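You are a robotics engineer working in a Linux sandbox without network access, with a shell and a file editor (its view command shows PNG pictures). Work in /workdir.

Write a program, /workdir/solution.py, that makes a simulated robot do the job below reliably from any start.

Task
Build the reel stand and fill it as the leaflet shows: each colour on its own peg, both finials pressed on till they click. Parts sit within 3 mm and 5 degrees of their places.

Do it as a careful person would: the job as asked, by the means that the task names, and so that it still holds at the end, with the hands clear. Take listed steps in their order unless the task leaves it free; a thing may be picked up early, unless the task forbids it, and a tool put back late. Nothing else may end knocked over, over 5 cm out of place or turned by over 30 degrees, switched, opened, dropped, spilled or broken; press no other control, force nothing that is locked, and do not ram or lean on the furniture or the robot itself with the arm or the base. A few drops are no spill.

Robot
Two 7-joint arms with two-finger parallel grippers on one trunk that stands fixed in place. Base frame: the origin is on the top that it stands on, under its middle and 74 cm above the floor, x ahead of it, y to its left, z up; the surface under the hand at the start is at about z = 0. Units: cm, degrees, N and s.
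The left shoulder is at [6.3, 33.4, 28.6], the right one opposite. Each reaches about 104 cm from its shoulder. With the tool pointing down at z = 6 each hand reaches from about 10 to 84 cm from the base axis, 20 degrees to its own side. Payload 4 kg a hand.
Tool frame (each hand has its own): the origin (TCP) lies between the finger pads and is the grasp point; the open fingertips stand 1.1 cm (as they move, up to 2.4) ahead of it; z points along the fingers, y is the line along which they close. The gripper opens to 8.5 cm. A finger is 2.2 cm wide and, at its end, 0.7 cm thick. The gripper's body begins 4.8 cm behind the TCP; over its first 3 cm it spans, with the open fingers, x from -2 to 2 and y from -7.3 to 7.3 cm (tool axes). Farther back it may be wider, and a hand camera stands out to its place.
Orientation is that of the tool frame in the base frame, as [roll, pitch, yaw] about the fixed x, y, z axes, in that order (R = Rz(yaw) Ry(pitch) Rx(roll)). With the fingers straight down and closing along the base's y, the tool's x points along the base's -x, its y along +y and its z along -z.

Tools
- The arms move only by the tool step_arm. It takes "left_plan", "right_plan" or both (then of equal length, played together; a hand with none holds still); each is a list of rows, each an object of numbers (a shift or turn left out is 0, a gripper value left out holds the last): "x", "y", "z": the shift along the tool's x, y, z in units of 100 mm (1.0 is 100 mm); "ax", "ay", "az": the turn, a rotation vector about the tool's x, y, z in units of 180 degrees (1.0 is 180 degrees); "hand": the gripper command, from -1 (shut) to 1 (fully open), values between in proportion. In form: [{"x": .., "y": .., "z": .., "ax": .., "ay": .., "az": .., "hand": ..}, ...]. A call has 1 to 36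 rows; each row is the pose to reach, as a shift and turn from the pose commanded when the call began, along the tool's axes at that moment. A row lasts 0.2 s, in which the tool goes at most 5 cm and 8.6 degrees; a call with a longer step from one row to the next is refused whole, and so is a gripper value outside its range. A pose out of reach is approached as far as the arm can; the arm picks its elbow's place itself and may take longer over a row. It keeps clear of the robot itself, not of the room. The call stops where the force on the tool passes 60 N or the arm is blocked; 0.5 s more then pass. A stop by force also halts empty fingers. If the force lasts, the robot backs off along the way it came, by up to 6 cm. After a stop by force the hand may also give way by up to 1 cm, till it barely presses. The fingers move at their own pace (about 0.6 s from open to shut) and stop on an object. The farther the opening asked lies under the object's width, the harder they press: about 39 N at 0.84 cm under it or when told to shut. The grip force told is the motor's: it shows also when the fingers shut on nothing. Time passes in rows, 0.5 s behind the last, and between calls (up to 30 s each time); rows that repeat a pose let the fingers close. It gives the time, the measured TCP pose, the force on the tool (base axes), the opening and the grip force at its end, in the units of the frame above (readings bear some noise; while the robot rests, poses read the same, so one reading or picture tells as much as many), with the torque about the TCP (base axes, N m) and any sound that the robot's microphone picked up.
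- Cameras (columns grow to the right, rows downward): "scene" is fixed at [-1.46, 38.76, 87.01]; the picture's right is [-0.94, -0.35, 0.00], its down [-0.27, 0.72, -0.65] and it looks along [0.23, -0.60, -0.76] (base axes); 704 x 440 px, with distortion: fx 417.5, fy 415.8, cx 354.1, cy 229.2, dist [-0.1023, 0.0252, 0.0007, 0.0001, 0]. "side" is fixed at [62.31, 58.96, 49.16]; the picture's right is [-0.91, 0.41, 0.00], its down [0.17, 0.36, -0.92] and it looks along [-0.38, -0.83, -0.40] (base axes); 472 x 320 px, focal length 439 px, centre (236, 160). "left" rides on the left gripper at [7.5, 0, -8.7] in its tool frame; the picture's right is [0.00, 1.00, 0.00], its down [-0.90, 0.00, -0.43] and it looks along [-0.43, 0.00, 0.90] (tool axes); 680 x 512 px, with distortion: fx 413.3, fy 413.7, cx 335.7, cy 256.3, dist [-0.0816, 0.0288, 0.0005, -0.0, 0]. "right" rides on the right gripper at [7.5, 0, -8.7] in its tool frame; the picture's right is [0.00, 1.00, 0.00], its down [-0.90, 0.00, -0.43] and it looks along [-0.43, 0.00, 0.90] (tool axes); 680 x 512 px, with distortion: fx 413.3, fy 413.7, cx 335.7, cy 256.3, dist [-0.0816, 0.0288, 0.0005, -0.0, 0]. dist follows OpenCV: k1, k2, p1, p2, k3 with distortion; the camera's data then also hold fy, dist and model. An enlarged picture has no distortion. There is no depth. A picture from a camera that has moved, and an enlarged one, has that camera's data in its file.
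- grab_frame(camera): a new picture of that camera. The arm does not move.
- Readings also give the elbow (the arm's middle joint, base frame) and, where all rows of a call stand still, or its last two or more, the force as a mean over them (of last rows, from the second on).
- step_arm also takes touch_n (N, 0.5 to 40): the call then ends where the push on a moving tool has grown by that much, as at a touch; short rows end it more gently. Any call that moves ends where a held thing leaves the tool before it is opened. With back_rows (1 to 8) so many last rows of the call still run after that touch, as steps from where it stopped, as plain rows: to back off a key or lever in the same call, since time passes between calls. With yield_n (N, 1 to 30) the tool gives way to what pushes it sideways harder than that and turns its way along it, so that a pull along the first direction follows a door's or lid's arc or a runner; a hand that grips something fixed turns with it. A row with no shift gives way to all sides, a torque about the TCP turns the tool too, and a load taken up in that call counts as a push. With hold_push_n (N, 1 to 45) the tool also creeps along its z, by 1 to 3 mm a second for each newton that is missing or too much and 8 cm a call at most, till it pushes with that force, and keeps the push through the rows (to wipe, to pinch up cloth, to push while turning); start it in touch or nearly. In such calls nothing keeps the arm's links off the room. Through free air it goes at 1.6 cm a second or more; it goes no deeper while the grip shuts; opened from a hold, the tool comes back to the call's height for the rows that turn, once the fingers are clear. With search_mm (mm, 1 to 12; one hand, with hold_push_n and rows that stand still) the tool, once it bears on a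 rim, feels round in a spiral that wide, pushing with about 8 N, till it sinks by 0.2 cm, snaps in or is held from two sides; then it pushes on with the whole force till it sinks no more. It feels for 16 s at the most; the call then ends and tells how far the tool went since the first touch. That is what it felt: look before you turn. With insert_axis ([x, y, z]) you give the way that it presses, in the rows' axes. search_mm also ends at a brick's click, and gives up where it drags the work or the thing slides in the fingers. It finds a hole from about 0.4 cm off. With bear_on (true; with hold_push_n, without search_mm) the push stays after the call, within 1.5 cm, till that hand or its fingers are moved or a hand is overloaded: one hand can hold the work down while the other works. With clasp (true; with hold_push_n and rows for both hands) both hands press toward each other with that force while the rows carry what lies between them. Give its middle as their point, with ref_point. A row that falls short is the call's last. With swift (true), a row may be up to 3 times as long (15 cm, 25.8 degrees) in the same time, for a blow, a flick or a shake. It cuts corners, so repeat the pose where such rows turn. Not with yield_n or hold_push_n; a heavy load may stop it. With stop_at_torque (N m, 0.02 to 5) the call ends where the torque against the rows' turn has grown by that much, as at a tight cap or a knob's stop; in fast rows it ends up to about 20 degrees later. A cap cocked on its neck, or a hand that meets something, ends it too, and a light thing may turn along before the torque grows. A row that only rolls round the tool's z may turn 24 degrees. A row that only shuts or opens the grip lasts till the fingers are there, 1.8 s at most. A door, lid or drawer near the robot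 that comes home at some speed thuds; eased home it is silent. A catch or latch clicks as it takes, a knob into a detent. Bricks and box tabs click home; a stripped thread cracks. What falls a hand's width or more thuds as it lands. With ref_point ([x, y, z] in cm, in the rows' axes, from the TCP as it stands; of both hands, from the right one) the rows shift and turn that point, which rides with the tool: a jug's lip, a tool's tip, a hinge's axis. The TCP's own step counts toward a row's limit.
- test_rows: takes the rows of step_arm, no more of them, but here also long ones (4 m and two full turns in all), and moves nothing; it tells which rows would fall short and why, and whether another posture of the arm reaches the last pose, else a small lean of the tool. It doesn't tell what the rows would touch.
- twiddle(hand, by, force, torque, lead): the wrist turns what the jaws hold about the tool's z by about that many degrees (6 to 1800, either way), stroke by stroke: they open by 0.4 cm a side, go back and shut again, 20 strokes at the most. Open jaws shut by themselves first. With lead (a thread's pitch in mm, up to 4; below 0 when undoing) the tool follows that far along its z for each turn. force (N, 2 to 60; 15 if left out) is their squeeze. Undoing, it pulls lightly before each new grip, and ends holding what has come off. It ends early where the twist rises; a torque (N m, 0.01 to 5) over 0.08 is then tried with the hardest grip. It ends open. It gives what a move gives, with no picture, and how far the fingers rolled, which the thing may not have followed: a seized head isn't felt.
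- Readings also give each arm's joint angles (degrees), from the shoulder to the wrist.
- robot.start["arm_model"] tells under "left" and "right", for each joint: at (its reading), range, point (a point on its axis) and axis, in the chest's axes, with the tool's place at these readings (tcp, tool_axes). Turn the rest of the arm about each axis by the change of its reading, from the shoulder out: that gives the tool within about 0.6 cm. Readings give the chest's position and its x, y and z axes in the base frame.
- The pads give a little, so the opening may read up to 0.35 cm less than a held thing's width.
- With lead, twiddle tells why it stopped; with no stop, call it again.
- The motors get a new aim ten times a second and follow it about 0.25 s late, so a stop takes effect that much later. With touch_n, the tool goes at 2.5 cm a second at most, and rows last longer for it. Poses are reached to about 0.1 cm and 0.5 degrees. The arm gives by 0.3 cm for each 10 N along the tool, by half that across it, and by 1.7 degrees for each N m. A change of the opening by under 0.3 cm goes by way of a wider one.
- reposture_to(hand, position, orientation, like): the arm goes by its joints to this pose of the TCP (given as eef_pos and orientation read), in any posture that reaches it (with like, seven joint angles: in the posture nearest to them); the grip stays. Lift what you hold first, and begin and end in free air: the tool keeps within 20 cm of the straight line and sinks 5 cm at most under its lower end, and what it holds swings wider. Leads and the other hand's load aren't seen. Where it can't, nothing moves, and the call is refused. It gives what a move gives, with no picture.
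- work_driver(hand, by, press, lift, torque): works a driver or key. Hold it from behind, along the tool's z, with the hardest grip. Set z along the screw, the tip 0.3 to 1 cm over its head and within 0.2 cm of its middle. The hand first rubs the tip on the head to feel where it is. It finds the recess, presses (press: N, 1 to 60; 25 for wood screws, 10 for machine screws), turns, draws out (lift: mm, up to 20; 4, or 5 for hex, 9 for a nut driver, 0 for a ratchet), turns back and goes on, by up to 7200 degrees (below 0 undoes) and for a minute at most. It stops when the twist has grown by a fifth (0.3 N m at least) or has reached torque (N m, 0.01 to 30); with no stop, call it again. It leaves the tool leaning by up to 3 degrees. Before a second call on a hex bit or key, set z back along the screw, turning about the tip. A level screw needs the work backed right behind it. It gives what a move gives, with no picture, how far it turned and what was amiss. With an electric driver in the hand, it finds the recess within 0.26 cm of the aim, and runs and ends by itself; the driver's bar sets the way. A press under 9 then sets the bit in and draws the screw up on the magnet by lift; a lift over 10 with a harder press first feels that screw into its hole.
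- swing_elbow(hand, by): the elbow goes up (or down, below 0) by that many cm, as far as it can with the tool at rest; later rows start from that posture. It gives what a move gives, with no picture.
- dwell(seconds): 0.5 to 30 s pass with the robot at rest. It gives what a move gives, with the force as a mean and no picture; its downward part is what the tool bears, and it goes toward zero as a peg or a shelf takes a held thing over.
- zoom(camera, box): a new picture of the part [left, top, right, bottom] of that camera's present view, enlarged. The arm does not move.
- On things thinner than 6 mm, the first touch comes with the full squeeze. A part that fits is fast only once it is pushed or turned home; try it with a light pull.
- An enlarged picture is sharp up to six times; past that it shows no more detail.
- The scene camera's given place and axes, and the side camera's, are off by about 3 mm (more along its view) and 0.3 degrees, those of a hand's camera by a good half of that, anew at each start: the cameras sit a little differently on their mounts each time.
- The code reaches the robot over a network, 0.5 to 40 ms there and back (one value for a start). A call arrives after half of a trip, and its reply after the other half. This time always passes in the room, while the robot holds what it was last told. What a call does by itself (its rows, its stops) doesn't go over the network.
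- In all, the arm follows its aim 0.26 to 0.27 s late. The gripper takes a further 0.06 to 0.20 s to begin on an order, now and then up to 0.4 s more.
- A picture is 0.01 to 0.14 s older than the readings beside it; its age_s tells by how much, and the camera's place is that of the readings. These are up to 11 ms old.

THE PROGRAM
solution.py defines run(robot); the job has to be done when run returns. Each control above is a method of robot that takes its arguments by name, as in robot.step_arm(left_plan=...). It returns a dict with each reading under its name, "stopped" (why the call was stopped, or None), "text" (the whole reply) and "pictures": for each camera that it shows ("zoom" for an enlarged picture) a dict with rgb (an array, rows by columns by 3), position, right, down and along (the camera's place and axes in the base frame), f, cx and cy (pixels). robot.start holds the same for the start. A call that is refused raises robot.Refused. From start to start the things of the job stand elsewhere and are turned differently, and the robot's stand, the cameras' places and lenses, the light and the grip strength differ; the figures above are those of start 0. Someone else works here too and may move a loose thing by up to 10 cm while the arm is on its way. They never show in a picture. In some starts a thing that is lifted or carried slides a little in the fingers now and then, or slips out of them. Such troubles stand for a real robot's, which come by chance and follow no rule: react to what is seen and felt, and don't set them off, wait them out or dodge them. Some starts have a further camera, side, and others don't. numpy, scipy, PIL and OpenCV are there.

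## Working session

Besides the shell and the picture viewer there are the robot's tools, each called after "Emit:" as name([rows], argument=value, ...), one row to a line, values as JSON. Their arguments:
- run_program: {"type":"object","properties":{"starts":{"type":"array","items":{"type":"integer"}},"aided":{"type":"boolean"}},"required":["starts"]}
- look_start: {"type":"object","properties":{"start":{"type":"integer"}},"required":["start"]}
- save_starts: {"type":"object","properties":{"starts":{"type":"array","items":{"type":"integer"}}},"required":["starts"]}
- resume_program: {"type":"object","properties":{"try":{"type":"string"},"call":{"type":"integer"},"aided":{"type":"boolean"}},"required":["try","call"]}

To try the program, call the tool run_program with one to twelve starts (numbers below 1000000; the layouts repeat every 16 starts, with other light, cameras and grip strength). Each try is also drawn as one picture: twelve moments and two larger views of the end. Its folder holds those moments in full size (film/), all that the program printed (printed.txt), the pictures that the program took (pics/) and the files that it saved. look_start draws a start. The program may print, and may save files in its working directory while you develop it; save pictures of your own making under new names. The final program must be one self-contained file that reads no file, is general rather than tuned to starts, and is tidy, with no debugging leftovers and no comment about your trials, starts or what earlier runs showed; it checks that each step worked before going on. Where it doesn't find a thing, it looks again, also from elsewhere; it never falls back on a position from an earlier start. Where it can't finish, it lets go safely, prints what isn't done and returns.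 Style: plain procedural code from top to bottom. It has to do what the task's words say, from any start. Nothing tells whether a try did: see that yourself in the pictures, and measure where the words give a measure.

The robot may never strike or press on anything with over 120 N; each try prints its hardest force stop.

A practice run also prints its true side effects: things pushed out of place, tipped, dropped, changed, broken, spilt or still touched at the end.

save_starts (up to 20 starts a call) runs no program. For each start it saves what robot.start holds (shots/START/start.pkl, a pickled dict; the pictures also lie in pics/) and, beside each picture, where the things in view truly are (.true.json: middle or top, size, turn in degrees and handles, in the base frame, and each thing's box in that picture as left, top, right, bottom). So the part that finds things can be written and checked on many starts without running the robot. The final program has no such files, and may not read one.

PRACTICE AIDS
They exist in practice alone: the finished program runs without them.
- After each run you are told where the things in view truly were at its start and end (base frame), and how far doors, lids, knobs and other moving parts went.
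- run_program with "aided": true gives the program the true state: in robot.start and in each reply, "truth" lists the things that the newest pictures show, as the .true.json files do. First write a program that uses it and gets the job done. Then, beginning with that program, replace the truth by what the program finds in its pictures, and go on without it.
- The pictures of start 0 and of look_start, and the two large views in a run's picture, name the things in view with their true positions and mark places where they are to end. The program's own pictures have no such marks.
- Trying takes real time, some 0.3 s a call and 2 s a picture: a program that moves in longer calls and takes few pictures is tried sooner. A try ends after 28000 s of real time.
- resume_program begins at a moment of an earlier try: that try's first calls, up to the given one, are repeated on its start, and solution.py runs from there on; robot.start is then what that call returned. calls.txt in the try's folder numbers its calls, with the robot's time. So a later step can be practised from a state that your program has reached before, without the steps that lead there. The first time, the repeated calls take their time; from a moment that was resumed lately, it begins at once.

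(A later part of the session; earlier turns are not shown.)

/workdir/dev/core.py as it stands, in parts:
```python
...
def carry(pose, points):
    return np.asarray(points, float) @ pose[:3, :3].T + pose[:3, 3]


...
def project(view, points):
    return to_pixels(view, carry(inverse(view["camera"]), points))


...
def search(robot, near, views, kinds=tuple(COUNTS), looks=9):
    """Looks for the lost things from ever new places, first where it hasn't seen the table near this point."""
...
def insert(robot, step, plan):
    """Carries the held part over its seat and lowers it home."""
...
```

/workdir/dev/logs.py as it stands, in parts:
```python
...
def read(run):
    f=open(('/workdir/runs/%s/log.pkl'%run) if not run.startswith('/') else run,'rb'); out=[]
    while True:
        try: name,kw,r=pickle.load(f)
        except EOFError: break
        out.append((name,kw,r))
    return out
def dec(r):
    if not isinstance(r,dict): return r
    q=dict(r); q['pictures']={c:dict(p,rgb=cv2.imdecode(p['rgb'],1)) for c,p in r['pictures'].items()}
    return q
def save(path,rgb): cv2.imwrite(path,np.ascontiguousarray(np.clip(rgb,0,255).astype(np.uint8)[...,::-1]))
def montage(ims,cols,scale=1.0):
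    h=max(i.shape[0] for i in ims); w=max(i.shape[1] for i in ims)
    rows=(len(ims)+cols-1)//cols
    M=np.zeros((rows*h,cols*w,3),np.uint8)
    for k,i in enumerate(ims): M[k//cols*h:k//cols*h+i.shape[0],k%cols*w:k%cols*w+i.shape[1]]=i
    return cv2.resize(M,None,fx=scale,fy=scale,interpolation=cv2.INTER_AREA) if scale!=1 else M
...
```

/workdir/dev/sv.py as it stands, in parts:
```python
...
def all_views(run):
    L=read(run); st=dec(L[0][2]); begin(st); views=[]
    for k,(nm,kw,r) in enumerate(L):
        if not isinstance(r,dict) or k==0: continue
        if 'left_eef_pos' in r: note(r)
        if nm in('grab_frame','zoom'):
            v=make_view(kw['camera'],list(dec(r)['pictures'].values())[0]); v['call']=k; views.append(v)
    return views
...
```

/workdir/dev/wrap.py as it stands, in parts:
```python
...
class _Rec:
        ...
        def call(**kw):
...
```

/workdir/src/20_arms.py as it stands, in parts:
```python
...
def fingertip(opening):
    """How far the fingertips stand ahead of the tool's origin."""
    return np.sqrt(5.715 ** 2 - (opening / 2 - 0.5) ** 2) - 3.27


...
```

```bash
cd /workdir && cat dev/build.py dev/wrap.py dev/tr.py dev/logs.py dev/sv.py dev/mock.py; ls dev runs; df -h /workdir | tail -1
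```

```text
"""build.py [final | extra.py]: src/*.py -> core.py and solution.py"""
import glob,sys,re
src='\n\n\n'.join(open(f).read().strip('\n') for f in sorted(glob.glob('/workdir/src/*.py')))+'\n'
open('/workdir/dev/core.py','w').write(src+"\ndef dbg(*a):\n    if VERBOSE: print('  #',*['%.2f' % v if isinstance(v, float) else v for v in a])\nVERBOSE=True\n")
if sys.argv[1:]==['final']:
    src=re.sub(r'^ *dbg\(.*\n','',src,flags=re.M)
else:
    src+=''.join(open(f).read() for f in sys.argv[1:])+open('/workdir/dev/wrap.py').read()
compile(src,'solution.py','exec')
open('/workdir/solution.py','w').write(src)


# ---- practice wrapper (not part of the final program)
import pickle as _pickle, time as _time, sys as _sys
_run = run
class _Rec:
    def __init__(s, robot):
        s.r = robot; s.start = robot.start; s.Refused = robot.Refused; s.n = 0
        s.f = open('log.pkl', 'wb'); s.t = open('trace.txt', 'w'); s.put('start', {}, robot.start)
    def put(s, name, kw, r):
        q = r
        if isinstance(r, dict):
            q = dict(r); q['pictures'] = {c: dict(p, rgb=cv2.imencode('.png', p['rgb'])[1]) for c, p in r['pictures'].items()}
        _pickle.dump((name, kw, q), s.f); s.f.flush()
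    def __getattr__(s, name):
        def call(**kw):
            s.n += 1
            who = '/'.join(_sys._getframe(i).f_code.co_name for i in (3, 2, 1))
            try: r = getattr(s.r, name)(**kw)
            except s.r.Refused as e:
                s.put(name, kw, str(e)); s.t.write('%d %s %s REFUSED %s\n' % (s.n, who, name, e)); raise
            s.put(name, kw, r)
            h = kw.get('hand') or kw.get('camera') or ('left' if 'left_plan' in kw else 'right' if 'right_plan' in kw else s.__dict__.get('h', 'left')); s.h = h
            if 'time' in r:
                extra = [l for l in r['text'].split('\n') if not l.startswith(('left', 'right', 'chest', 'time'))]
                s.t.write('%d t%.0f %s %s p%s F%s w%.2f g%.0f J%s %s %s\n' % (s.n, r['time'], who, h[0], r[h+'_eef_pos'], r[h+'_wrist_force'], r[h+'_grip_width'], r[h+'_grip_force'], [round(v) for v in r[h+'_joint angles']], r['stopped'] or '', extra or ''))
            else: s.t.write('%d %s %s %s\n' % (s.n, who, name, h[0]))
            s.t.flush()
            return r
        return call
def run(robot):
    global _REC
    np.set_printoptions(precision=2, suppress=True, linewidth=200)
    _REC = _Rec(robot); t = _time.time(); c = _time.process_time()
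    try: _run(_REC)
    finally: print('real %.0f s, cpu %.0f s' % (_time.time()-t, _time.process_time()-c))
def dbg(*a):
    _REC.t.write('   # ' + ' '.join('%.2f' % v if isinstance(v, float) else str(v) for v in a) + '\n'); _REC.t.flush()
"""tr.py run [from [to]] [-c] [-j] : compact trace"""
import sys,re,glob
a=[x for x in sys.argv[1:] if not x.startswith('-')]; only='-c' in sys.argv; J='-j' in sys.argv
lo=int(a[1]) if len(a)>1 else 0; hi=int(a[2]) if len(a)>2 else 1e9; n=0
for l in open('/workdir/runs/%s/trace.txt'%a[0]):
    l=l.rstrip()
    m=re.match(r'(\d+) ',l)
    if m: n=int(m.group(1))
    if not lo<=n<=hi: continue
    k=re.match(r'(.*) (J\[[^\]]*\]) (.*?) ?(\[[\'"].*)?$',l+' ')
    extra=''
    if k:
        extra=(k.group(4) or k.group(3)).strip()
        extra=re.sub(r'stopped in row \d+ \(\w+ hand\): ','STOP ',extra)
        extra=re.sub(r'; the commanded pose (now lies.*?tool got|is now the measured one)','',extra).replace('STOP the force on the tool changed by as much as was asked','TOUCH')
        l=k.group(1)+(' '+k.group(2) if J else '')+' '+extra
    if m and ('grab_frame' in l or 'look/call' in l) and not extra: continue
    if m and only and extra in('','["TOUCH"]') and 'REFUSED' not in l: continue
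    l=l.replace('/follow','').replace('/call','').replace('do_step/','').replace(', ',' '); l=re.sub(r' +',' ',l).replace('[ ','[').replace(' ]',']')
    print((l if m else '%d'%n+l)[:300])
"""helpers to read practice logs"""
import pickle, cv2, numpy as np, glob
def read(run):
    f=open(('/workdir/runs/%s/log.pkl'%run) if not run.startswith('/') else run,'rb'); out=[]
    while True:
        try: name,kw,r=pickle.load(f)
        except EOFError: break
        out.append((name,kw,r))
    return out
def dec(r):
    if not isinstance(r,dict): return r
    q=dict(r); q['pictures']={c:dict(p,rgb=cv2.imdecode(p['rgb'],1)) for c,p in r['pictures'].items()}
    return q
def save(path,rgb): cv2.imwrite(path,np.ascontiguousarray(np.clip(rgb,0,255).astype(np.uint8)[...,::-1]))
def montage(ims,cols,scale=1.0):
    h=max(i.shape[0] for i in ims); w=max(i.shape[1] for i in ims)
    rows=(len(ims)+cols-1)//cols
    M=np.zeros((rows*h,cols*w,3),np.uint8)
    for k,i in enumerate(ims): M[k//cols*h:k//cols*h+i.shape[0],k%cols*w:k%cols*w+i.shape[1]]=i
    return cv2.resize(M,None,fx=scale,fy=scale,interpolation=cv2.INTER_AREA) if scale!=1 else M
def survey_run(n): return ('008_start%d' if n<12 else '009_start%d')%n
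from logs import *
import core
from core import *
import time
np.set_printoptions(precision=2,suppress=True,linewidth=200)
def load(n, run=None, with_start=True):
    L=read(run or survey_run(n)); st=dec(L[0][2]); begin(st)
    views=[make_view(h,st['pictures'][h]) for h in SIDES] if with_start else []
    truth={t['name']:t for t in st.get('truth',[])}
    for nm,kw,r in L[1:]:
        if not isinstance(r,dict): continue
        if 'time' in r and 'left_eef_pos' in r: note(r)
        for t in r.get('truth') or []: truth[t['name']]=t
        if nm=='grab_frame': views.append(make_view(kw['camera'],dec(r)['pictures'][kw['camera']]))
    return views,truth
def draw(view,parts,scale=1,others=()):
    im=cv2.resize(view['rgb'],None,fx=scale,fy=scale,interpolation=cv2.INTER_CUBIC)
    for kind,pose in parts:
        e=shown_edges(view,kind,pose,[(p,SOLIDS[k]) for k,p in parts if p is not pose]+list(others))
        if not len(e): continue
        px=to_pixels(view,edge_points(e,inverse(view['camera'])@pose)[0])
        for u,v in (px+0.5)*scale-0.5: cv2.circle(im,(int(round(u)),int(round(v))),1,(0,255,255),-1)
    return im
def all_views(run):
    L=read(run); st=dec(L[0][2]); begin(st); views=[]
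    for k,(nm,kw,r) in enumerate(L):
        if not isinstance(r,dict) or k==0: continue
        if 'left_eef_pos' in r: note(r)
        if nm in('grab_frame','zoom'):
            v=make_view(kw['camera'],list(dec(r)['pictures'].values())[0]); v['call']=k; views.append(v)
    return views
def found(n):
    views,truth=load(n)
    th,room,cal=pickle.load(open('/workdir/dev/found%d.pkl'%n,'rb'))
    THINGS[:]=th; WORLD.update(room)
    for h in cal: ARMS[h].update(offset=cal[h][0],mount=cal[h][1])
    for v in views: calibrated(v)
    return views,truth
import sys; sys.path.insert(0,'/workdir/dev')
import core, pickle, json, numpy as np
from core import *
np.set_printoptions(precision=2,suppress=True,linewidth=200)
class Mock:
    class Refused(Exception): pass
    def __init__(s,n):
        s.start=pickle.load(open(f'/workdir/shots/{n}/start.pkl','rb'))
        s.start['truth']=json.load(open(f'/workdir/shots/{n}/pics/000_scene.true.json'))['things']
        s.r=dict(s.start); s.T={}
        for h in SIDES:
            T=shift(*s.r[h+'_eef_pos']);T[:3,:3]=Rotation.from_euler('xyz',s.r[h+'_orientation'],degrees=True).as_matrix();s.T[h]=T
    def set(s,h,T):
        s.T[h]=T;q,e,w=postures(h,T[None]);s.r=dict(s.r)
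        assert abs(q[0,6]-s.r[h+'_joint angles'][6])<100,('q7 jump',q,s.r[h+'_joint angles'])
        s.r.update({h+'_eef_pos':list(T[:3,3]),h+'_orientation':list(Rotation.from_matrix(T[:3,:3]).as_euler('xyz',degrees=True)),h+'_joint angles':list(q[0]),h+'_elbow':list(e[0])})
    def step_arm(s,**kw):
        for h in SIDES:
            T0=s.T[h]
            for r in kw.get(h+'_plan',[]):
                T=T0@shift(r['x']*10,r['y']*10,r['z']*10)@turn(r['ax']*180,r['ay']*180,r['az']*180)
                assert gap_between(T,s.T[h])<5 and np.linalg.norm(turn_of(inverse(T)@s.T[h]))<8.6
                s.set(h,T); s.r['time']+=.2
                if 'hand' in r: s.r[h+'_grip_width']=(r['hand']+1)*4.25
        return s.r
    def dwell(s,**k): return s.r
    def grab_frame(s,camera):
        C=s.T[camera]@MOUNT
        return {'pictures':{camera:dict(s.start['pictures'][camera],position=C[:3,3],right=C[:3,0],down=C[:3,1],along=C[:3,2])}}
if __name__=='__main__':
    exec(open(sys.argv[1]).read(),core.__dict__)
    for n in range(16):
        m=Mock(n);core.run(m);print(n,round(m.r['time']))
dev:
both.sh
build.py
cal3.pkl
core.py
found0.pkl
found1.pkl
found10.pkl
found11.pkl
found12.pkl
found13.pkl
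found14.pkl
found15.pkl
found2.pkl
found3.pkl
found4.pkl
found5.pkl
found6.pkl
found7.pkl
found8.pkl
found9.pkl
kin_test.py
lib0.py
lib1.py
logs.py
mock.py
mont.py
sv.py
t1.py
t2.py
t3.py
t4.py
t5.py
t6.py
t7.py
t8.py
t9.py
tr.py
vis0.py
wrap.py
x_fin.py
x_survey.py

runs:
002_start0
003_start0
004_start3
005_start3
006_start3
007_start10
007_start4
008_start0
008_start1
008_start10
008_start11
008_start2
008_start3
008_start4
008_start5
008_start6
008_start7
008_start8
008_start9
009_start12
009_start13
009_start14
009_start15
010_start0
011_start0
012_start0
012_start2
012_start4
/dev/vda        252G  2.0G   80G   3% /
```

```bash
cd /workdir && python3 dev/tr.py 012_start4 30 150 -j | cut -c1-220
```

```text
30 # wall 0 73.50 91
30 # wall -90 93.50 79
30 # calibration [0. 0.06 0. 0.15 0.33 -0.35 0.25 -0.12 0.02 -0. -0.05 0.07 0.23 -0.1 -0.1 -0.1 -0.18 0.08] 0.9967811
30 # found leaflet [53.53 -36.46 0.] 0.65
30 # found cheek [28.32 -52.05 0.] 0.69
30 # found cheek [28.62 -57.16 0.] 0.66
30 # found rail [35.92 -15.9 0.] 0.90
30 # found rail [54.12 -9.1 0.] 0.86
30 # found rail [18.8 2.02 0.] 0.85
30 # calibration [-0. 0.04 -0.11 0.15 0.3 -0.4 0.18 -0.13 -0.02 0. -0.04 -0.03 0.14 -0.17 -0.13 -0.19 -0.09 0.01] 0.9197607
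30 # found bar [45.49 -34.01 0.] 0.88
30 # found reel [29.61 -63.52 0.] 0.75
30 # found reel [41.25 -64.91 0.] 0.71
30 # found reel [42.49 -54.04 0.] 0.70
30 # found reel [26.11 -73.94 0.] 0.70
30 # found reel [47.8 -58.86 0.] 0.67
30 # found reel [1.63 -70.96 0.] 0.67
30 # found reel [47.13 -74.75 0.] 0.66
30 # found reel [1.26 -44.29 0.] 0.64
30 # found reel [11.19 -83.39 0.] 0.63
30 # found reel [41.67 -45.4 0.] 0.62
30 # found reel [32.33 -83.3 0.] 0.61
30 # found reel [1.47 -63.88 0.] 0.58
30 # found finial [53.73 -68.17 0.] 0.82
30 # found finial [34.06 -75.83 0.] 0.78
30 # wall 0 73.50 74
30 # wall -90 93.50 79
30 # STEP left cheek right ('right' 5) [28.61 -57.13] None
31 t86 travel r p[31.0 -57.24 16.67] F[-0.9 -0.3 0.2] w4.15 g0 J[-36 12 20 125 -22 39 -108] 
33 # doubtful cheek [28.3 -52.07] 0.67 210
33 # found cheek [28.39 -51.98 0.] 0.37
34 t89 set_opening r p[31.02 -57.24 16.71] F[-0.4 0.7 -0.7] w3.38 g0 J[-36 12 20 125 -22 39 -108] 
35 t93 glide r p[31.07 -57.17 7.69] F[1.0 0.4 -0.7] w3.38 g0 J[-45 25 10 131 -40 21 -89] 
36 t94 take/settle r p[31.09 -57.17 7.72] F[0.9 -0.7 -0.1] w3.38 g0 J[-45 25 10 131 -40 22 -89] 
37 t95 set_opening r p[31.09 -57.17 7.73] F[0.1 0.4 0.0] w1.81 g24 J[-45 25 10 131 -40 21 -89] 
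38 t97 glide r p[31.22 -57.15 16.73] F[-0.1 -0.7 -1.1] w1.81 g24 J[-34 12 22 125 -23 39 -108] 
39 t105 travel r p[24.5 -44.94 29.03] F[-0.3 0.2 -1.4] w1.81 g24 J[-11 -3 12 114 7 79 32] 
40 t107 travel r p[24.46 -44.89 17.71] F[0.3 -1.0 -2.3] w1.81 g24 J[-12 6 13 129 7 54 31] 
42 # stand [0. 0.09 -0.07] -0.03 [0.01 0.02 0.02 0.07] 1.00 80
42 # load [-0.09 0.04 0.05] [-0.46 -0.47 -0.1] [0.01 0. 0.02 0.16 0.22 0.05] 0.92 148
43 t110 glide r p[24.56 -44.91 10.5] F[-0.4 -0.1 -1.7] w1.81 g24 J[-14 17 12 136 5 37 33] 
44 t111 insert/settle r p[24.54 -44.91 10.12] F[-0.2 -0.4 -1.5] w1.81 g24 J[-14 18 12 136 5 36 33] 
46 # stand [0.05 0.02 -0.] -0.05 [0.01 0.11 0.1 0.07] 0.97 53
46 # load [0.12 0.02 -0.03] [-0.19 0.92 0.] [0.01 0. 0.02 0.17 0.2 0.06] 0.92 149
47 t112 insert/settle r p[24.62 -44.94 9.75] F[0.1 -0.2 -1.6] w1.81 g24 J[-14 19 12 136 5 36 33] 
48 t113 insert/settle r p[24.52 -44.91 9.4] F[-0.4 -1.0 0.3] w1.81 g25 J[-14 20 12 136 5 35 33] 
48 # entry [-0.06 -0.02 0.02] [-0.13 0.02 0.26]
49 t115 glide r p[24.52 -44.9 8.74] F[-1.4 -0.5 1.5] w1.81 g24 J[-14 21 12 136 5 33 33] ["TOUCH"]
49 # left -0.04
50 t116 set_opening r p[24.59 -44.85 8.73] F[0.7 -0.9 -0.2] w3.44 g0 J[-14 21 12 136 5 34 33] 
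51 t119 glide r p[24.63 -44.92 17.79] F[0.4 0.5 0.0] w3.44 g0 J[-13 7 12 128 6 56 32] 
53 # stand [-0.07 0.01 -0.11] 0.01 [0. 0.01 0.01 0.02] 0.91 364
53 # seated left cheek [0.15 0.04 0.03] [0.24 -1.52 0.02] 0.34 0.02 0.89 255
53 # STEP right cheek right ('right' 22) [28.39 -51.98] None
54 t127 travel r p[35.47 -52.8 22.31] F[0.7 0.7 1.0] w4.21 g0 J[-24 1 24 129 -29 36 -116] 
56 # doubtful reel [47.96 -58.83] 0.69 134
56 # doubtful reel [47.27 -74.81] 0.74 133
56 # found reel [47.24 -74.88 0.] 0.47
56 # found reel [47.89 -58.9 0.] 0.45
57 t130 set_opening r p[35.47 -52.8 22.32] F[-0.1 -0.3 -0.5] w4.21 g0 J[-24 1 24 129 -29 36 -116] 
58 t134 glide r p[35.47 -52.81 13.27] F[0.2 0.3 0.8] w4.21 g0 J[-34 14 17 138 -64 23 -77] 
59 t135 take/settle r p[35.42 -52.73 13.41] F[0.6 1.0 -0.4] w4.21 g0 J[-34 14 17 138 -64 23 -77] 
60 t136 set_opening r p[35.44 -52.72 13.39] F[0.0 -0.6 -0.2] w1.80 g24 J[-34 14 17 138 -64 23 -76] 
61 t138 glide r p[35.47 -52.68 22.35] F[-0.5 0.2 -1.2] w1.80 g24 J[-24 1 24 129 -29 36 -114] 
62 t145 travel r p[15.78 -25.17 23.4] F[-0.2 -0.3 -1.4] w1.80 g24 J[14 -1 -11 128 -5 76 -11] 
64 # stand [0.09 0.06 0.1] 0.21 [0.08 0.05 0.1 0.07] 1.00 60
64 # load [-0.13 0.01 0.33] [0.01 -0.75 -0.05] [0.01 0. 0.02 0.09 0.22 0.06] 0.93 152
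65 t148 glide r p[15.89 -25.09 16.33] F[0.0 0.3 -0.8] w1.80 g24 J[15 8 -11 136 -5 58 -12] 
66 t149 insert/settle r p[15.94 -25.12 15.99] F[0.2 0.2 -1.2] w1.80 g24 J[15 9 -11 136 -5 58 -12] 
68 # stand [-0. -0.13 0.] -0.01 [0.02 0.07 0.1 0.07] 0.98 51
68 # load [-0.06 -0.01 -0.07] [-0.04 -0.14 -0.06] [0.01 0. 0.02 0.09 0.21 0.07] 0.94 151
69 t151 insert/settle r p[15.96 -25.25 15.38] F[0.1 -0.2 -1.2] w1.80 g24 J[15 10 -11 137 -5 56 -11] 
70 t152 insert/settle r p[15.93 -25.26 15.06] F[0.0 0.2 -1.7] w1.80 g24 J[15 10 -11 138 -5 55 -11] 
70 # entry [-0.01 -0.02 0.] [0.11 0. 0.01]
71 t153 glide r p[15.91 -25.22 14.34] F[-0.4 0.5 0.5] w1.80 g24 J[15 11 -11 138 -4 53 -12] ["TOUCH"]
71 # left -0.12
72 t155 set_opening r p[15.92 -25.22 14.34] F[0.0 0.5 -0.6] w3.43 g0 J[15 11 -11 138 -4 53 -12] 
73 t157 glide r p[16.02 -25.21 23.31] F[0.1 0.5 0.9] w3.43 g0 J[14 -1 -11 128 -5 76 -11] 
75 # stand [-0.05 -0. -0.03] 0.12 [0. 0.01 0.02 0.04] 0.96 213
75 # seated right cheek [0.03 0.02 -0.12] [0.25 -0.88 -0.03] 0.33 0.04 0.92 136
75 # STEP bottom rail right ('right' 1) [18.79 1.99] None
76 t166 travel r p[19.19 1.88 11.56] F[-0.3 0.5 -0.2] w6.04 g0 J[34 36 -40 108 15 50 111] 
79 t168 set_opening r p[19.2 1.88 11.6] F[0.4 -0.8 -0.2] w6.04 g0 J[34 36 -40 109 15 50 111] 
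80 t172 glide r p[19.21 2.14 2.58] F[-0.1 -0.5 -0.2] w6.04 g0 J[39 46 -33 112 22 37 107] 
81 t173 take/settle r p[19.19 2.09 2.72] F[0.2 0.4 0.0] w6.04 g0 J[39 45 -33 112 22 37 107] 
82 t175 set_opening r p[19.18 2.08 2.73] F[-0.5 0.2 1.5] w3.61 g23 J[39 45 -33 112 22 37 107] 
83 t177 glide r p[19.15 2.1 11.66] F[-0.5 -0.1 -0.2] w3.61 g23 J[34 36 -41 109 16 50 110] 
84 t183 travel r p[30.75 -33.35 15.18] F[0.6 1.1 -1.2] w3.61 g24 J[-31 11 -19 131 -10 44 122] 
86 # stand [0.13 0.13 0.16] -0.22 [0.01 0.01 0.01 0.03] 0.56 228
86 # load [0.07 -0.03 0.24] [0.25 0.44 -0.01] [0.02 0. 0.03 0.11 0.27 0.03] 0.87 126
87 t186 glide r p[30.97 -33.34 9.12] F[-0.8 -1.0 0.0] w3.61 g24 J[-29 21 -18 136 -9 28 120] 
88 t186 insert/settle r p[30.93 -33.33 8.76] F[-0.2 0.2 -0.4] w3.61 g23 J[-28 22 -18 136 -9 28 120] 
90 # stand [-0.19 0.06 -0.02] 0.38 [0.01 0. 0.01 0.04] 0.86 80
90 # load [-0.02 0.01 -0.13] [-0.31 -0.84 0.01] [0.02 0. 0.03 0.11 0.29 0.04] 0.87 126
91 t188 insert/settle r p[30.8 -33.22 8.23] F[0.1 0.0 3.6] w3.61 g24 J[-30 23 -19 136 -9 27 122] 
92 t189 insert/settle r p[30.81 -33.25 7.91] F[0.3 -1.1 2.2] w3.61 g24 J[-30 24 -19 137 -9 26 122] 
92 # entry [0.04 -0.01 0.09] [0.41 0.02 0.11]
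93 t191 glide r p[30.8 -33.31 7.58] F[0.4 -1.1 -0.7] w3.61 g24 J[-29 24 -19 137 -9 25 121] ["TOUCH"]
93 # left 1.26
94 t193 push r p[30.85 -33.34 7.46] F[0.1 -2.4 15.1] w3.61 g24 J[-30 25 -19 137 -9 25 122] 
94 # pushed 1.14
95 t196 glide r p[30.8 -33.2 14.79] F[0.2 -0.9 -1.1] w3.61 g24 J[-33 12 -21 131 -10 43 122] 
97 # stand [0. 0.05 -0.09] -0.25 [0.01 0.01 0.01 0.03] 0.68 222
97 # load [0.06 -0.02 -0.13] [0.45 5.8 -0.11] [0.02 0. 0.02 0.09 0.24 0.03] 0.91 113
98 t198 glide r p[30.72 -32.85 8.43] F[-0.3 0.0 0.9] w3.61 g24 J[-22 20 -17 139 -2 23 109] 
99 t199 insert/settle r p[30.77 -32.92 8.5] F[0.2 0.0 -0.5] w3.61 g24 J[-22 20 -17 139 -2 24 109] 
101 # stand [-0. -0. -0.04] 0.11 [0.01 0. 0.01 0.04] 0.86 80
101 # load [-0.01 0.03 0.07] [-0.68 -0.03 0.11] [0.02 0. 0.02 0.1 0.24 0.04] 0.87 111
102 t201 insert/settle r p[30.77 -32.96 8.21] F[0.6 1.1 3.5] w3.61 g24 J[-21 21 -16 138 -2 24 108] 
103 t202 insert/settle r p[30.78 -32.91 7.83] F[0.7 -0.5 0.8] w3.61 g24 J[-21 22 -16 138 -1 23 108] 
103 # entry [0.05 0.01 0.07] [0.24 0.14 -0.06]
104 t204 glide r p[30.81 -32.98 7.54] F[0.6 -2.2 -0.8] w3.61 g24 J[-20 22 -16 138 -1 22 107] ["TOUCH"]
104 # left 1.28
105 t206 push r p[30.84 -33.03 7.45] F[-1.0 -3.0 14.2] w3.61 g24 J[-21 22 -16 139 -1 22 108] 
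105 # pushed 1.19
106 t208 glide r p[30.73 -32.84 14.76] F[-0.2 0.0 -1.1] w3.61 g24 J[-25 10 -19 132 -5 41 110] 
108 # stand [0.03 0.06 -0.03] 0.07 [0. 0.01 0.01 0.03] 0.76 181
108 # load [0.14 -0.01 -0.09] [0.17 5.83 -0.07] [0.02 0. 0.02 0.1 0.22 0.03] 0.91 119
109 t211 glide r p[30.59 -32.61 8.35] F[0.2 -0.2 0.8] w3.61 g24 J[-12 19 -13 140 9 22 92] 
110 t212 insert/settle r p[30.75 -32.72 8.45] F[0.0 0.8 -1.3] w3.61 g24 J[-11 19 -13 140 9 22 91] 
112 # stand [-0.05 0. -0.04] 0.12 [0. 0. 0.01 0.04] 0.93 80
112 # load [-0.01 0.01 -0.03] [-0.12 0.71 -0.] [0.02 0. 0.02 0.1 0.19 0.03] 0.93 122
113 t214 insert/settle r p[30.73 -32.62 8.12] F[0.7 -0.7 4.2] w3.61 g23 J[-10 20 -12 140 10 22 90] 
114 t215 insert/settle r p[30.69 -32.65 7.7] F[0.7 -0.2 1.1] w3.61 g24 J[-10 20 -12 140 11 20 90] 
114 # entry [0.01 -0. 0.03] [0.49 0.15 0.07]
115 t216 glide r p[30.7 -32.68 7.59] F[0.8 -1.1 -1.1] w3.61 g24 J[-8 20 -11 140 11 20 89] ["TOUCH"]
115 # left 1.42
116 t229 push r p[30.57 -32.53 6.54] F[-0.1 -1.3 1.3] w3.61 g24 J[0 22 -5 142 15 16 80] ['the right tool went since the first touch: [-0.18 0.17 -0.92]' 'STOP it sank and bears again or is held from two sides']
116 # searched 0.37
117 t231 push r p[30.6 -32.52 6.52] F[-2.5 -1.0 13.1] w3.61 g24 J[0 22 -4 142 16 16 79] 
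117 # pushed 0.35
118 t234 glide r p[30.62 -32.54 14.66] F[-0.9 -0.2 -0.3] w3.61 g24 J[-7 7 -12 135 7 38 89] 
120 # stand [-0.25 0.04 0.05] -0.92 [0.01 0.01 0.02 0.05] 0.78 101
120 # load [0.04 -0.01 -0.03] [0.41 4.59 -0.02] [0.02 0. 0.02 0.09 0.17 0.02] 0.96 144
121 t237 glide r p[30.39 -32.54 8.32] F[0.8 -0.3 1.1] w3.61 g23 J[0 18 -7 141 18 21 77] 
122 t238 insert/settle r p[30.38 -32.53 8.38] F[0.1 -0.9 -0.9] w3.61 g23 J[1 18 -7 141 18 21 76] 
124 # stand [-0.09 -0.06 -0.02] 0.08 [0.03 0.01 0.01 0.06] 0.86 71
124 # load [-0. -0. -0.06] [0.02 0.03 -0.02] [0.02 0. 0.02 0.08 0.17 0.03] 0.97 144
125 t240 insert/settle r p[30.32 -32.58 7.94] F[0.2 -0.3 1.8] w3.61 g24 J[1 19 -6 142 19 20 76] 
126 t240 insert/settle r p[30.3 -32.57 7.61] F[0.1 -0.9 1.4] w3.61 g23 J[1 20 -6 142 20 19 75] 
126 # entry [-0. 0.03 0.07] [0.31 0.14 0.04]
127 t242 glide r p[30.29 -32.54 7.3] F[-0.3 -0.1 0.3] w3.61 g24 J[2 20 -5 142 20 18 74] ["TOUCH"]
127 # left 1.26
128 t244 push r p[30.34 -32.56 7.26] F[-2.0 0.9 12.7] w3.61 g24 J[3 20 -4 142 21 18 73] 
128 # pushed 1.22
129 t247 glide r p[30.31 -32.64 14.65] F[0.0 -1.7 -0.8] w3.61 g24 J[-4 7 -12 136 10 37 85] 
130 t252 travel r p[27.34 -53.69 11.01] F[-0.3 -0.6 -0.8] w3.61 g24 J[-28 20 16 127 -4 37 46] 
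132 # load [0.01 0. -0.03] [0.08 5.93 0.1] [0.02 0. 0.01 0.08 0.09 0.02] 0.95 158
133 t254 glide r p[27.57 -53.57 4.02] F[0.3 0.1 -0.7] w3.61 g24 J[-25 33 16 127 -4 29 42] 
134 t257 glide r p[27.55 -53.59 2.47] F[0.0 -0.1 1.3] w3.61 g24 J[-26 36 15 127 -4 26 43] ["TOUCH"]
135 t258 set_opening r p[27.61 -53.65 2.47] F[1.0 0.1 -0.3] w5.25 g0 J[-26 36 15 127 -4 26 43] 
136 t260 glide r p[27.67 -53.63 11.48] F[0.2 0.9 0.7] w5.25 g0 J[-23 23 19 123 0 43 40] 
138 # STEP bottom rail right ('right' 4) [35.9 -15.91] None
139 t265 travel r p[36.66 -15.83 11.76] F[0.4 0.8 0.2] w6.05 g0 J[26 36 6 100 -12 68 -11] 
142 t267 set_opening r p[36.66 -15.84 11.77] F[-0.6 -0.6 -0.4] w6.05 g0 J[26 36 6 100 -12 68 -11] 
143 t272 glide r p[36.64 -15.85 2.77] F[0.6 0.1 0.0] w6.05 g0 J[25 46 5 102 -13 56 -9] 
144 t272 take/settle r p[36.64 -15.85 2.79] F[0.2 0.5 -0.4] w6.05 g0 J[25 46 5 102 -13 56 -9] 
145 t274 set_opening r p[36.65 -15.87 2.79] F[-0.1 0.7 0.6] w3.62 g24 J[25 46 5 102 -13 56 -9] 
146 t276 glide r p[36.64 -15.87 11.77] F[0.4 0.1 -1.1] w3.62 g24 J[26 36 5 100 -11 68 -12] 
147 t280 travel r p[30.46 -33.41 15.3] F[0.0 0.2 -0.9] w3.62 g24 J[-4 17 27 129 -31 57 -27] 
149 # stand [0.52 -0.31 0.4] -0.09 [0.03 0.02 0.02 0.06] 0.60 191
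149 # load [0.15 0.04 0.48] [0.03 -0.26 -0.04] [0.03 0. 0.02 0.07 0.05 0.03] 0.98 160
150 t283 glide r p[31.01 -33.77 9.44] F[-0.1 -0.1 -0.5] w3.62 g24 J[-8 26 24 132 -40 48 -16] 
```

```bash
cd /workdir && ls runs/012_start4 runs/012_start4/film; cat runs/012_start4/printed.txt | tail -20; ls runs/012_start0
```

```text
runs/012_start4:
calls.txt
film
film.png
log.pkl
pics
printed.txt
solution.py
trace.txt

runs/012_start4/film:
00_0s.png
01_26s.png
02_57s.png
03_112s.png
04_145s.png
05_186s.png
06_242s.png
07_302s.png
08_374s.png
09_532s.png
10_658s.png
11_782s.png
not seated left cheek
not seated right cheek
not seated bottom rail
Not done: top rail, red reel, orange reel, yellow reel, green reel, teal reel, blue reel, purple reel, pink reel, white reel, grey reel, brown reel, black reel, top bar, left finial, right finial
real 648 s, cpu 75 s
calls.txt
film
film.png
log.pkl
pics
printed.txt
solution.py
trace.txt
```

```bash
cd /workdir/dev && cat > pv.py <<'E'
"""pv.py run scale cols call... : montage of the program's pictures"""
import sys
from logs import *
L=read(sys.argv[1]); ims=[]
for k in map(int,sys.argv[4:]):
    while not(isinstance(L[k][2],dict) and L[k][2]['pictures']): k+=1
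    im=list(dec(L[k][2])['pictures'].values())[0]['rgb'].copy(); cv2.putText(im,str(k),(5,22),0,0.8,(255,255,0),2); ims.append(im)
save('/workdir/view/p.png',montage(ims,int(sys.argv[3]),float(sys.argv[2])))
E
python3 pv.py 012_start4 1 2 53 75 86 149
```

```text
(no output)
```

View /workdir/view/p.png

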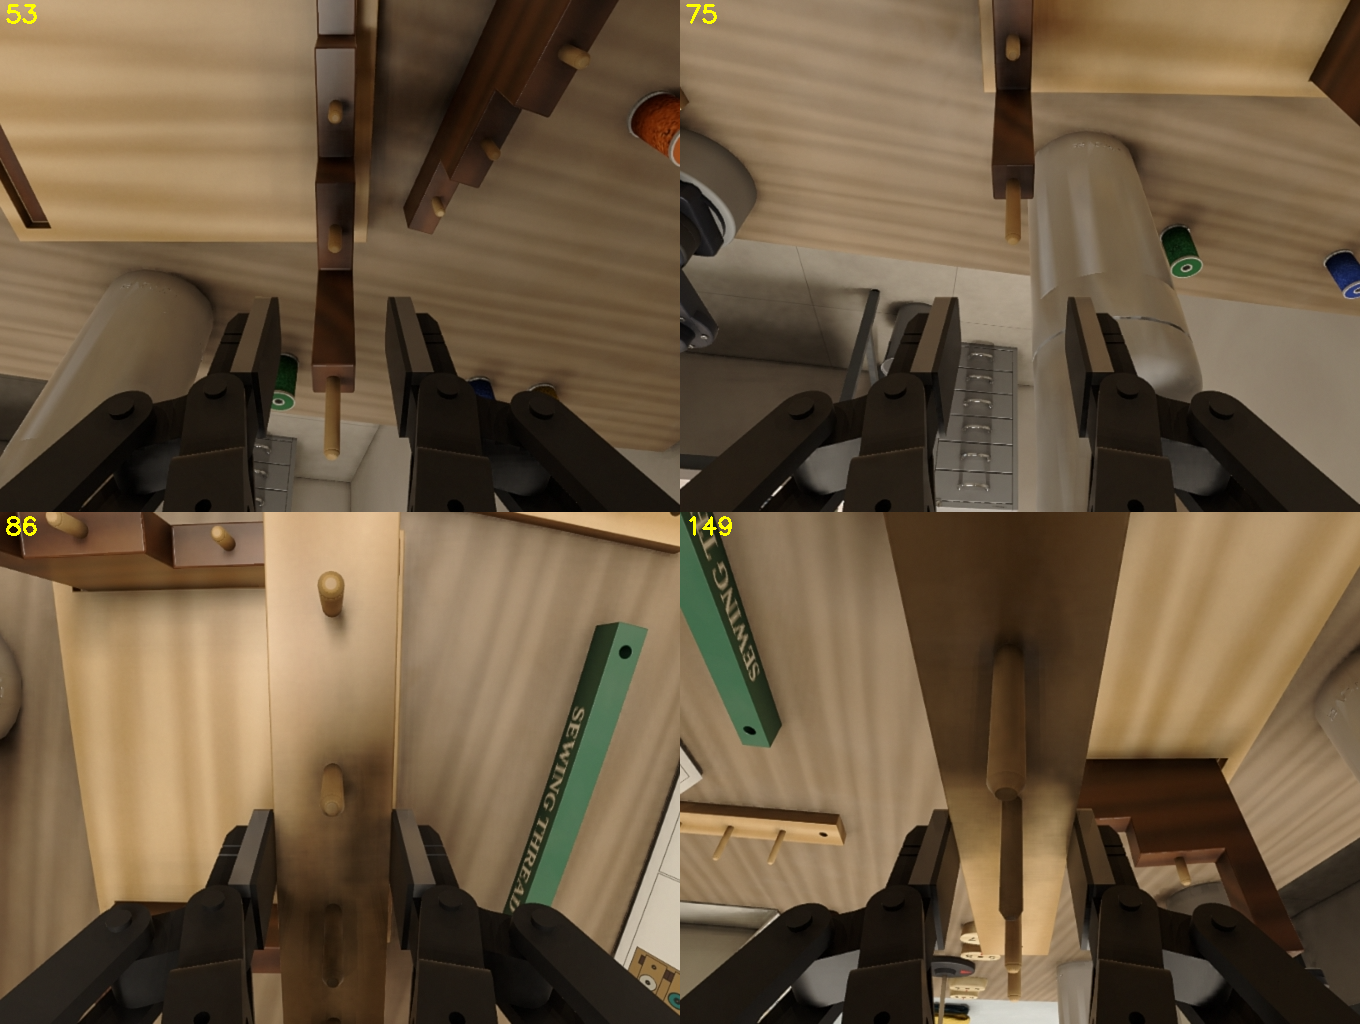

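```bash
cd /workdir/dev && cat > tt.py <<'E'
"""tt.py run pattern from to : truths in a run"""
import sys,re
from logs import *
L=read(sys.argv[1])
for k in range(int(sys.argv[3]),min(len(L),int(sys.argv[4])+1)):
    r=L[k][2]
    if isinstance(r,dict) and r.get('truth') and r['pictures']:
        print(k,'; '.join('%s %s %s'%(t['name'],t.get('middle',t.get('top')),t.get('turn')) for t in r['truth'] if re.search(sys.argv[2],t['name'])))
E
python3 - <<'E'
from logs import *
L=read('012_start4')
print(L[86][2]['truth'][:3])
E
python3 tt.py 012_start4 'rail|cheek|base' 75 160; cat x_fin.py; head -50 t6.py t7.py t8.py | cut -c1-200
```

```text
[{'name': 'reel stand base', 'centre': [24.8, -34.1, 0.9], 'size': [25.0, 19.4, 1.8], 'yaw': -79.0, 'tilt': 0, 'foot_top_z': [0.0, 1.8]}, {'name': 'stepped cheek', 'centre': [23.1, -23.8, 9.8], 'size': [1.8, 17.0, 16.8], 'yaw': 101.0, 'tilt': 3, 'foot_top_z': [1.0, 18.6]}, {'name': 'stepped cheek', 'centre': [26.9, -44.4, 9.4], 'size': [1.8, 17.0, 16.8], 'yaw': 101.0, 'tilt': 0, 'foot_top_z': [1.0, 17.8]}]
75 reel stand base None None; stepped cheek None None; stepped cheek None None; peg rail None None; peg rail None None; peg rail None None
78 reel stand base None None; stepped cheek None None; stepped cheek None None; peg rail None None; peg rail None None; peg rail None None
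86 reel stand base None None; stepped cheek None None; stepped cheek None None; peg rail None None; peg rail None None; peg rail None None
90 reel stand base None None; stepped cheek None None; stepped cheek None None; peg rail None None; peg rail None None; peg rail None None
97 reel stand base None None; stepped cheek None None; stepped cheek None None; peg rail None None; peg rail None None; peg rail None None
101 reel stand base None None; stepped cheek None None; stepped cheek None None; peg rail None None; peg rail None None; peg rail None None
108 reel stand base None None; stepped cheek None None; stepped cheek None None; peg rail None None; peg rail None None; peg rail None None
112 reel stand base None None; stepped cheek None None; stepped cheek None None; peg rail None None; peg rail None None; peg rail None None
120 reel stand base None None; stepped cheek None None; stepped cheek None None; peg rail None None; peg rail None None; peg rail None None
124 reel stand base None None; stepped cheek None None; stepped cheek None None; peg rail None None; peg rail None None; peg rail None None
132 reel stand base None None; stepped cheek None None; stepped cheek None None; peg rail None None; peg rail None None; peg rail None None
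138 reel stand base None None; stepped cheek None None; stepped cheek None None; peg rail None None; peg rail None None; peg rail None None
141 reel stand base None None; stepped cheek None None; stepped cheek None None; peg rail None None; peg rail None None; peg rail None None
149 reel stand base None None; stepped cheek None None; stepped cheek None None; peg rail None None; peg rail None None; peg rail None None
153 reel stand base None None; stepped cheek None None; stepped cheek None None; peg rail None None; peg rail None None; peg rail None None
def run(robot):
    begin(robot.start)
    h='right'
    F=np.array([59.7,-58.1,0])
    d=np.array([np.cos(np.radians(-140)),np.sin(np.radians(-140)),0])
    for dx,z,pt in ((-2,10,20),(2,9,0),(8,8.5,-15)):
        T=tool_pose(F+dx*d+[0,0,z],-140,pt)
        if travel(robot,h,T):
            settle(robot,h,T)
            v=look(robot,h)
            look_closer(robot,v,F+np.array([[-1.2,-1.2,0],[1.2,1.2,3.],[1.2,1.2,0],[-1.2,-1.2,3.]]))
        else: print('no way')
==> t6.py <==
from sv import *
ims=[[],[]]
for n in range(16):
    views,truth=found(n)
    p=things_of('bar')[0]['pose']
    if p[1,0]>0: p=p@turn(z=180)
    for k,place in enumerate((p,p@turn(z=180))):
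        G=carry(place,np.stack(np.broadcast_arrays(np.arange(-13,13,0.06)[None,:],-0.91,np.arange(2.7,-0.5,-0.06)[:,None]),-1))
        best=None
        for v in views:
            e=carry(inverse(place),v['camera'][:3,3]); s=in_sight(v,G[25],[]).mean()
            if s>0.6 and (best is None or -e[1]/e[2]>best[0]): best=(-e[1]/e[2],v)
        im=sample(best[1]['rgb'],project(best[1],G)).astype(np.uint8)
        cv2.putText(im,'%d %.2f'%(n,best[0]),(2,14),0,0.5,(255,255,0),1); ims[k].append(im)
save('/workdir/view/f.png',np.hstack([montage(i,1) for i in ims]))

==> t7.py <==
from sv import *
import sys
ims=[]
for n in map(int,sys.argv[1:]):
    views,truth=load(n)
    xs=np.arange(85,-15,-0.25); ys=np.arange(95,-110,-0.25)
    G=np.stack(np.broadcast_arrays(xs[:,None],ys[None,:],0.),-1)
    acc=np.zeros(G.shape); W=np.zeros(G.shape[:2])
    for v in views:
        px=project(v,G); ok=in_picture(v,px)&((px[...,1]<310)|(abs(px[...,0]-340)<130))&(carry(inverse(v['camera']),G)[...,2]>5)
        w=ok*(-unit(G-v['camera'][:3,3])[...,2])
        s=sample(v['rgb'],px); m=w>W; acc[m]=s[m]; W=np.maximum(W,w)
    for v in views:
        r=picture_edges(v)[0]; p=on_level(v,r[unit(r)[:,2]<-0.5],0)
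        px=project(v,p); p=p[(px[:,1]<310)|(abs(px[:,0]-340)<130)]
        i=((85-p[:,0])*4).round().astype(int); j=((95-p[:,1])*4).round().astype(int); ok=(i>=0)&(i<len(xs))&(j>=0)&(j<len(ys))
        acc[i[ok],j[ok]]=0.5*acc[i[ok],j[ok]]+(0,127,127)
    ims.append(acc.astype(np.uint8))
save('/workdir/view/f.png',montage(ims,2))

==> t8.py <==
from sv import *
NAMES=sum(COLOURS,())
def tints(view,thing):
    pose=thing['pose']; others=[(p,s,0.1) for p,s in bodies([thing])]+[(pose,SOLIDS['reel'],-0.02)]
    facing=pose@turn(z=bearing(*carry(inverse(pose),view['camera'][:3,3])[:2]))
    spokes=carry(pose,np.stack([ring(0,0,REEL_TOP,r,24)[:,:3] for r in (0.8,0.95,1.1,1.33,1.37,1.4,1.43)],1))
    side=carry(facing,[[1.39*np.cos(a),1.39*np.sin(a),z] for a in np.linspace(-0.9,0.9,7) for z in np.linspace(1,3,5)])
    a=in_sight(view,spokes[:,-1],others); b=in_sight(view,side,others)
    if a.sum()<16: return None
    c=sample(view['rgb'],project(view,spokes[a]),cv2.INTER_CUBIC)
    label=np.median(c[:,:3].reshape(-1,3),0); rim=np.median(c[:,3:].max(1),0)
    ang=angle_between(view['camera'][:3,3]-pose[:3,3],[0,0,1])
    th=np.median(sample(view['rgb'],project(view,side[b])),0) if b.sum()>15 and ang>14 else np.full(3,np.nan)
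    return np.r_[label,rim,th,ang]
D=[]
for n in range(16):
    views,truth=found(n); tr=[t for t in truth.values() if 'reel' in t['name'] and 'base' not in t['name']]
    for th in THINGS:
        if th['kind']!='reel': continue
        f=np.array([x for x in (tints(v,th) for v in views) if x is not None])
        nm=[t['name'].split()[0] for t in tr if np.linalg.norm(th['pose'][:2,3]-t['centre'][:2])<1]
        if not len(f): print(n,'unseen',nm,th['pose'][:2,3]); continue
        if not nm: nm=['yellow' if np.median(f[:,0]-f[:,1])>0 else 'green']
        D.append((n,nm[0],f))
pickle.dump(D,open('/tmp/col.pkl','wb'))
for c in NAMES:
    F=[np.log(f[:,:9]+5) for n,nm,f in D if nm==c]
    X=np.array([np.nanmedian(np.c_[f[:,0]-f[:,1],f[:,2]-f[:,1],f[:,:3].mean(1)-f[:,3:6].mean(1),f[:,6]-f[:,7],f[:,8]-f[:,7],f[:,6:9].mean(1)-f[:,3:6].mean(1),f[:,:3].mean(1)],0) for f in F])
    print('%-7s'%c,len(X),np.nanmean(X,0),np.nanstd(X,0))
```

```bash
cd /workdir/dev && sed -i "s/t.get('middle',t.get('top')),t.get('turn')/t['centre'],(t['yaw'],t['tilt'])/; s/t\['name'\],t\['centre/t['name'].split()[-1][:5] if 'reel' not in t['name'][4:] else t['name'].split()[0],t['centre/" tt.py && python3 tt.py 012_start4 'cheek|base' 40 240 | cut -c1-200 | awk 'NR<8||NR%4==0'; cat > /tmp/a.py <<'E'
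import sys; sys.path.insert(0,'/workdir/dev')
from sv import *
V=all_views('012_start4')
ims=[]
for v in [V[1],V[3]]+[v for v in V if v['call'] in(33,53,78,86)]:
    h=v['opening']/2; t=fingertip(v['opening'])
    for s in (-1,1):
        P=carry(v['tool'],[[1.1,s*h,t],[1.1,s*(h+.7),t],[-1.1,s*h,t],[-1.1,s*h,t-3.75],[1.1,s*h,t-3.75]])
        px=project(v,P); c=px[[0,1,2,3]].mean(0).astype(int)
        x0,y0=c[0]-55,c[1]-85
        im=cv2.resize(v['rgb'][y0:y0+170,x0:x0+110],None,fx=3,fy=3,interpolation=cv2.INTER_CUBIC)
        im=(255*(im/255.)**0.6).astype(np.uint8)
        for u,w in (px-[x0,y0]+.5)*3-.5: cv2.circle(im,(int(u),int(w)),2,(0,255,255),-1)
        ims.append(im)
save('/workdir/view/p.png',montage(ims,6))
E
python3 /tmp/a.py
```

```text
42 base [24.8, -34.1, 0.9] (-79.0, 0); cheek [28.3, -52.1, 8.4] (-95.0, 0); cheek [26.9, -44.4, 18.4] (101.0, 0)
46 base [24.8, -34.1, 0.9] (-79.0, 0); cheek [28.3, -52.1, 8.4] (-95.0, 0); cheek [27.0, -44.4, 10.8] (101.0, 0)
53 base [24.8, -34.1, 0.9] (-79.0, 0); cheek [28.3, -52.1, 8.4] (-95.0, 0); cheek [26.9, -44.4, 9.4] (101.0, 0)
56 base [24.8, -34.1, 0.9] (-79.0, 0); cheek [28.3, -52.1, 8.4] (-95.0, 0); cheek [26.9, -44.4, 9.4] (101.0, 0)
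64 base [24.8, -34.1, 0.9] (-79.0, 0); cheek [22.8, -23.8, 18.5] (101.0, 0); cheek [26.9, -44.4, 9.4] (101.0, 0)
68 base [24.8, -34.1, 0.9] (-79.0, 0); cheek [23.0, -23.7, 11.1] (101.0, 0); cheek [26.9, -44.4, 9.4] (101.0, 0)
75 base [24.8, -34.1, 0.9] (-79.0, 0); cheek [23.1, -23.8, 9.8] (101.0, 3); cheek [26.9, -44.4, 9.4] (101.0, 0)
78 base [24.8, -34.1, 0.9] (-79.0, 0); cheek [23.1, -23.8, 9.8] (101.0, 3); cheek [26.9, -44.4, 9.4] (101.0, 0)
101 base [24.8, -34.1, 0.9] (-79.0, 0); cheek [23.1, -23.7, 9.8] (101.0, 3); cheek [26.9, -44.4, 9.4] (101.0, 0)
124 base [24.4, -33.9, 0.9] (-79.0, 0); cheek [22.8, -23.5, 9.8] (101.0, 3); cheek [26.4, -44.1, 9.4] (101.0, 0)
149 base [24.4, -33.9, 0.9] (-79.0, 0); cheek [22.8, -23.5, 9.8] (101.0, 3); cheek [26.4, -44.2, 9.4] (101.0, 0)
168 base [24.4, -33.9, 0.9] (-79.0, 0); cheek [22.8, -23.5, 9.8] (101.0, 3); cheek [26.4, -44.2, 9.4] (101.0, 0)
189 base [24.4, -33.9, 0.9] (-79.0, 0); cheek [22.8, -23.5, 9.8] (101.0, 3); cheek [26.4, -44.2, 9.4] (101.0, 0)
212 base [24.4, -33.7, 0.9] (-79.0, 0); cheek [22.5, -23.4, 9.8] (101.0, 3); cheek [26.2, -44.1, 9.8] (101.0, 3)
237 base [24.3, -33.6, 0.9] (-79.0, 0); cheek [22.2, -23.2, 9.4] (101.0, 0); cheek [26.4, -43.8, 9.4] (101.0, 0)
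```

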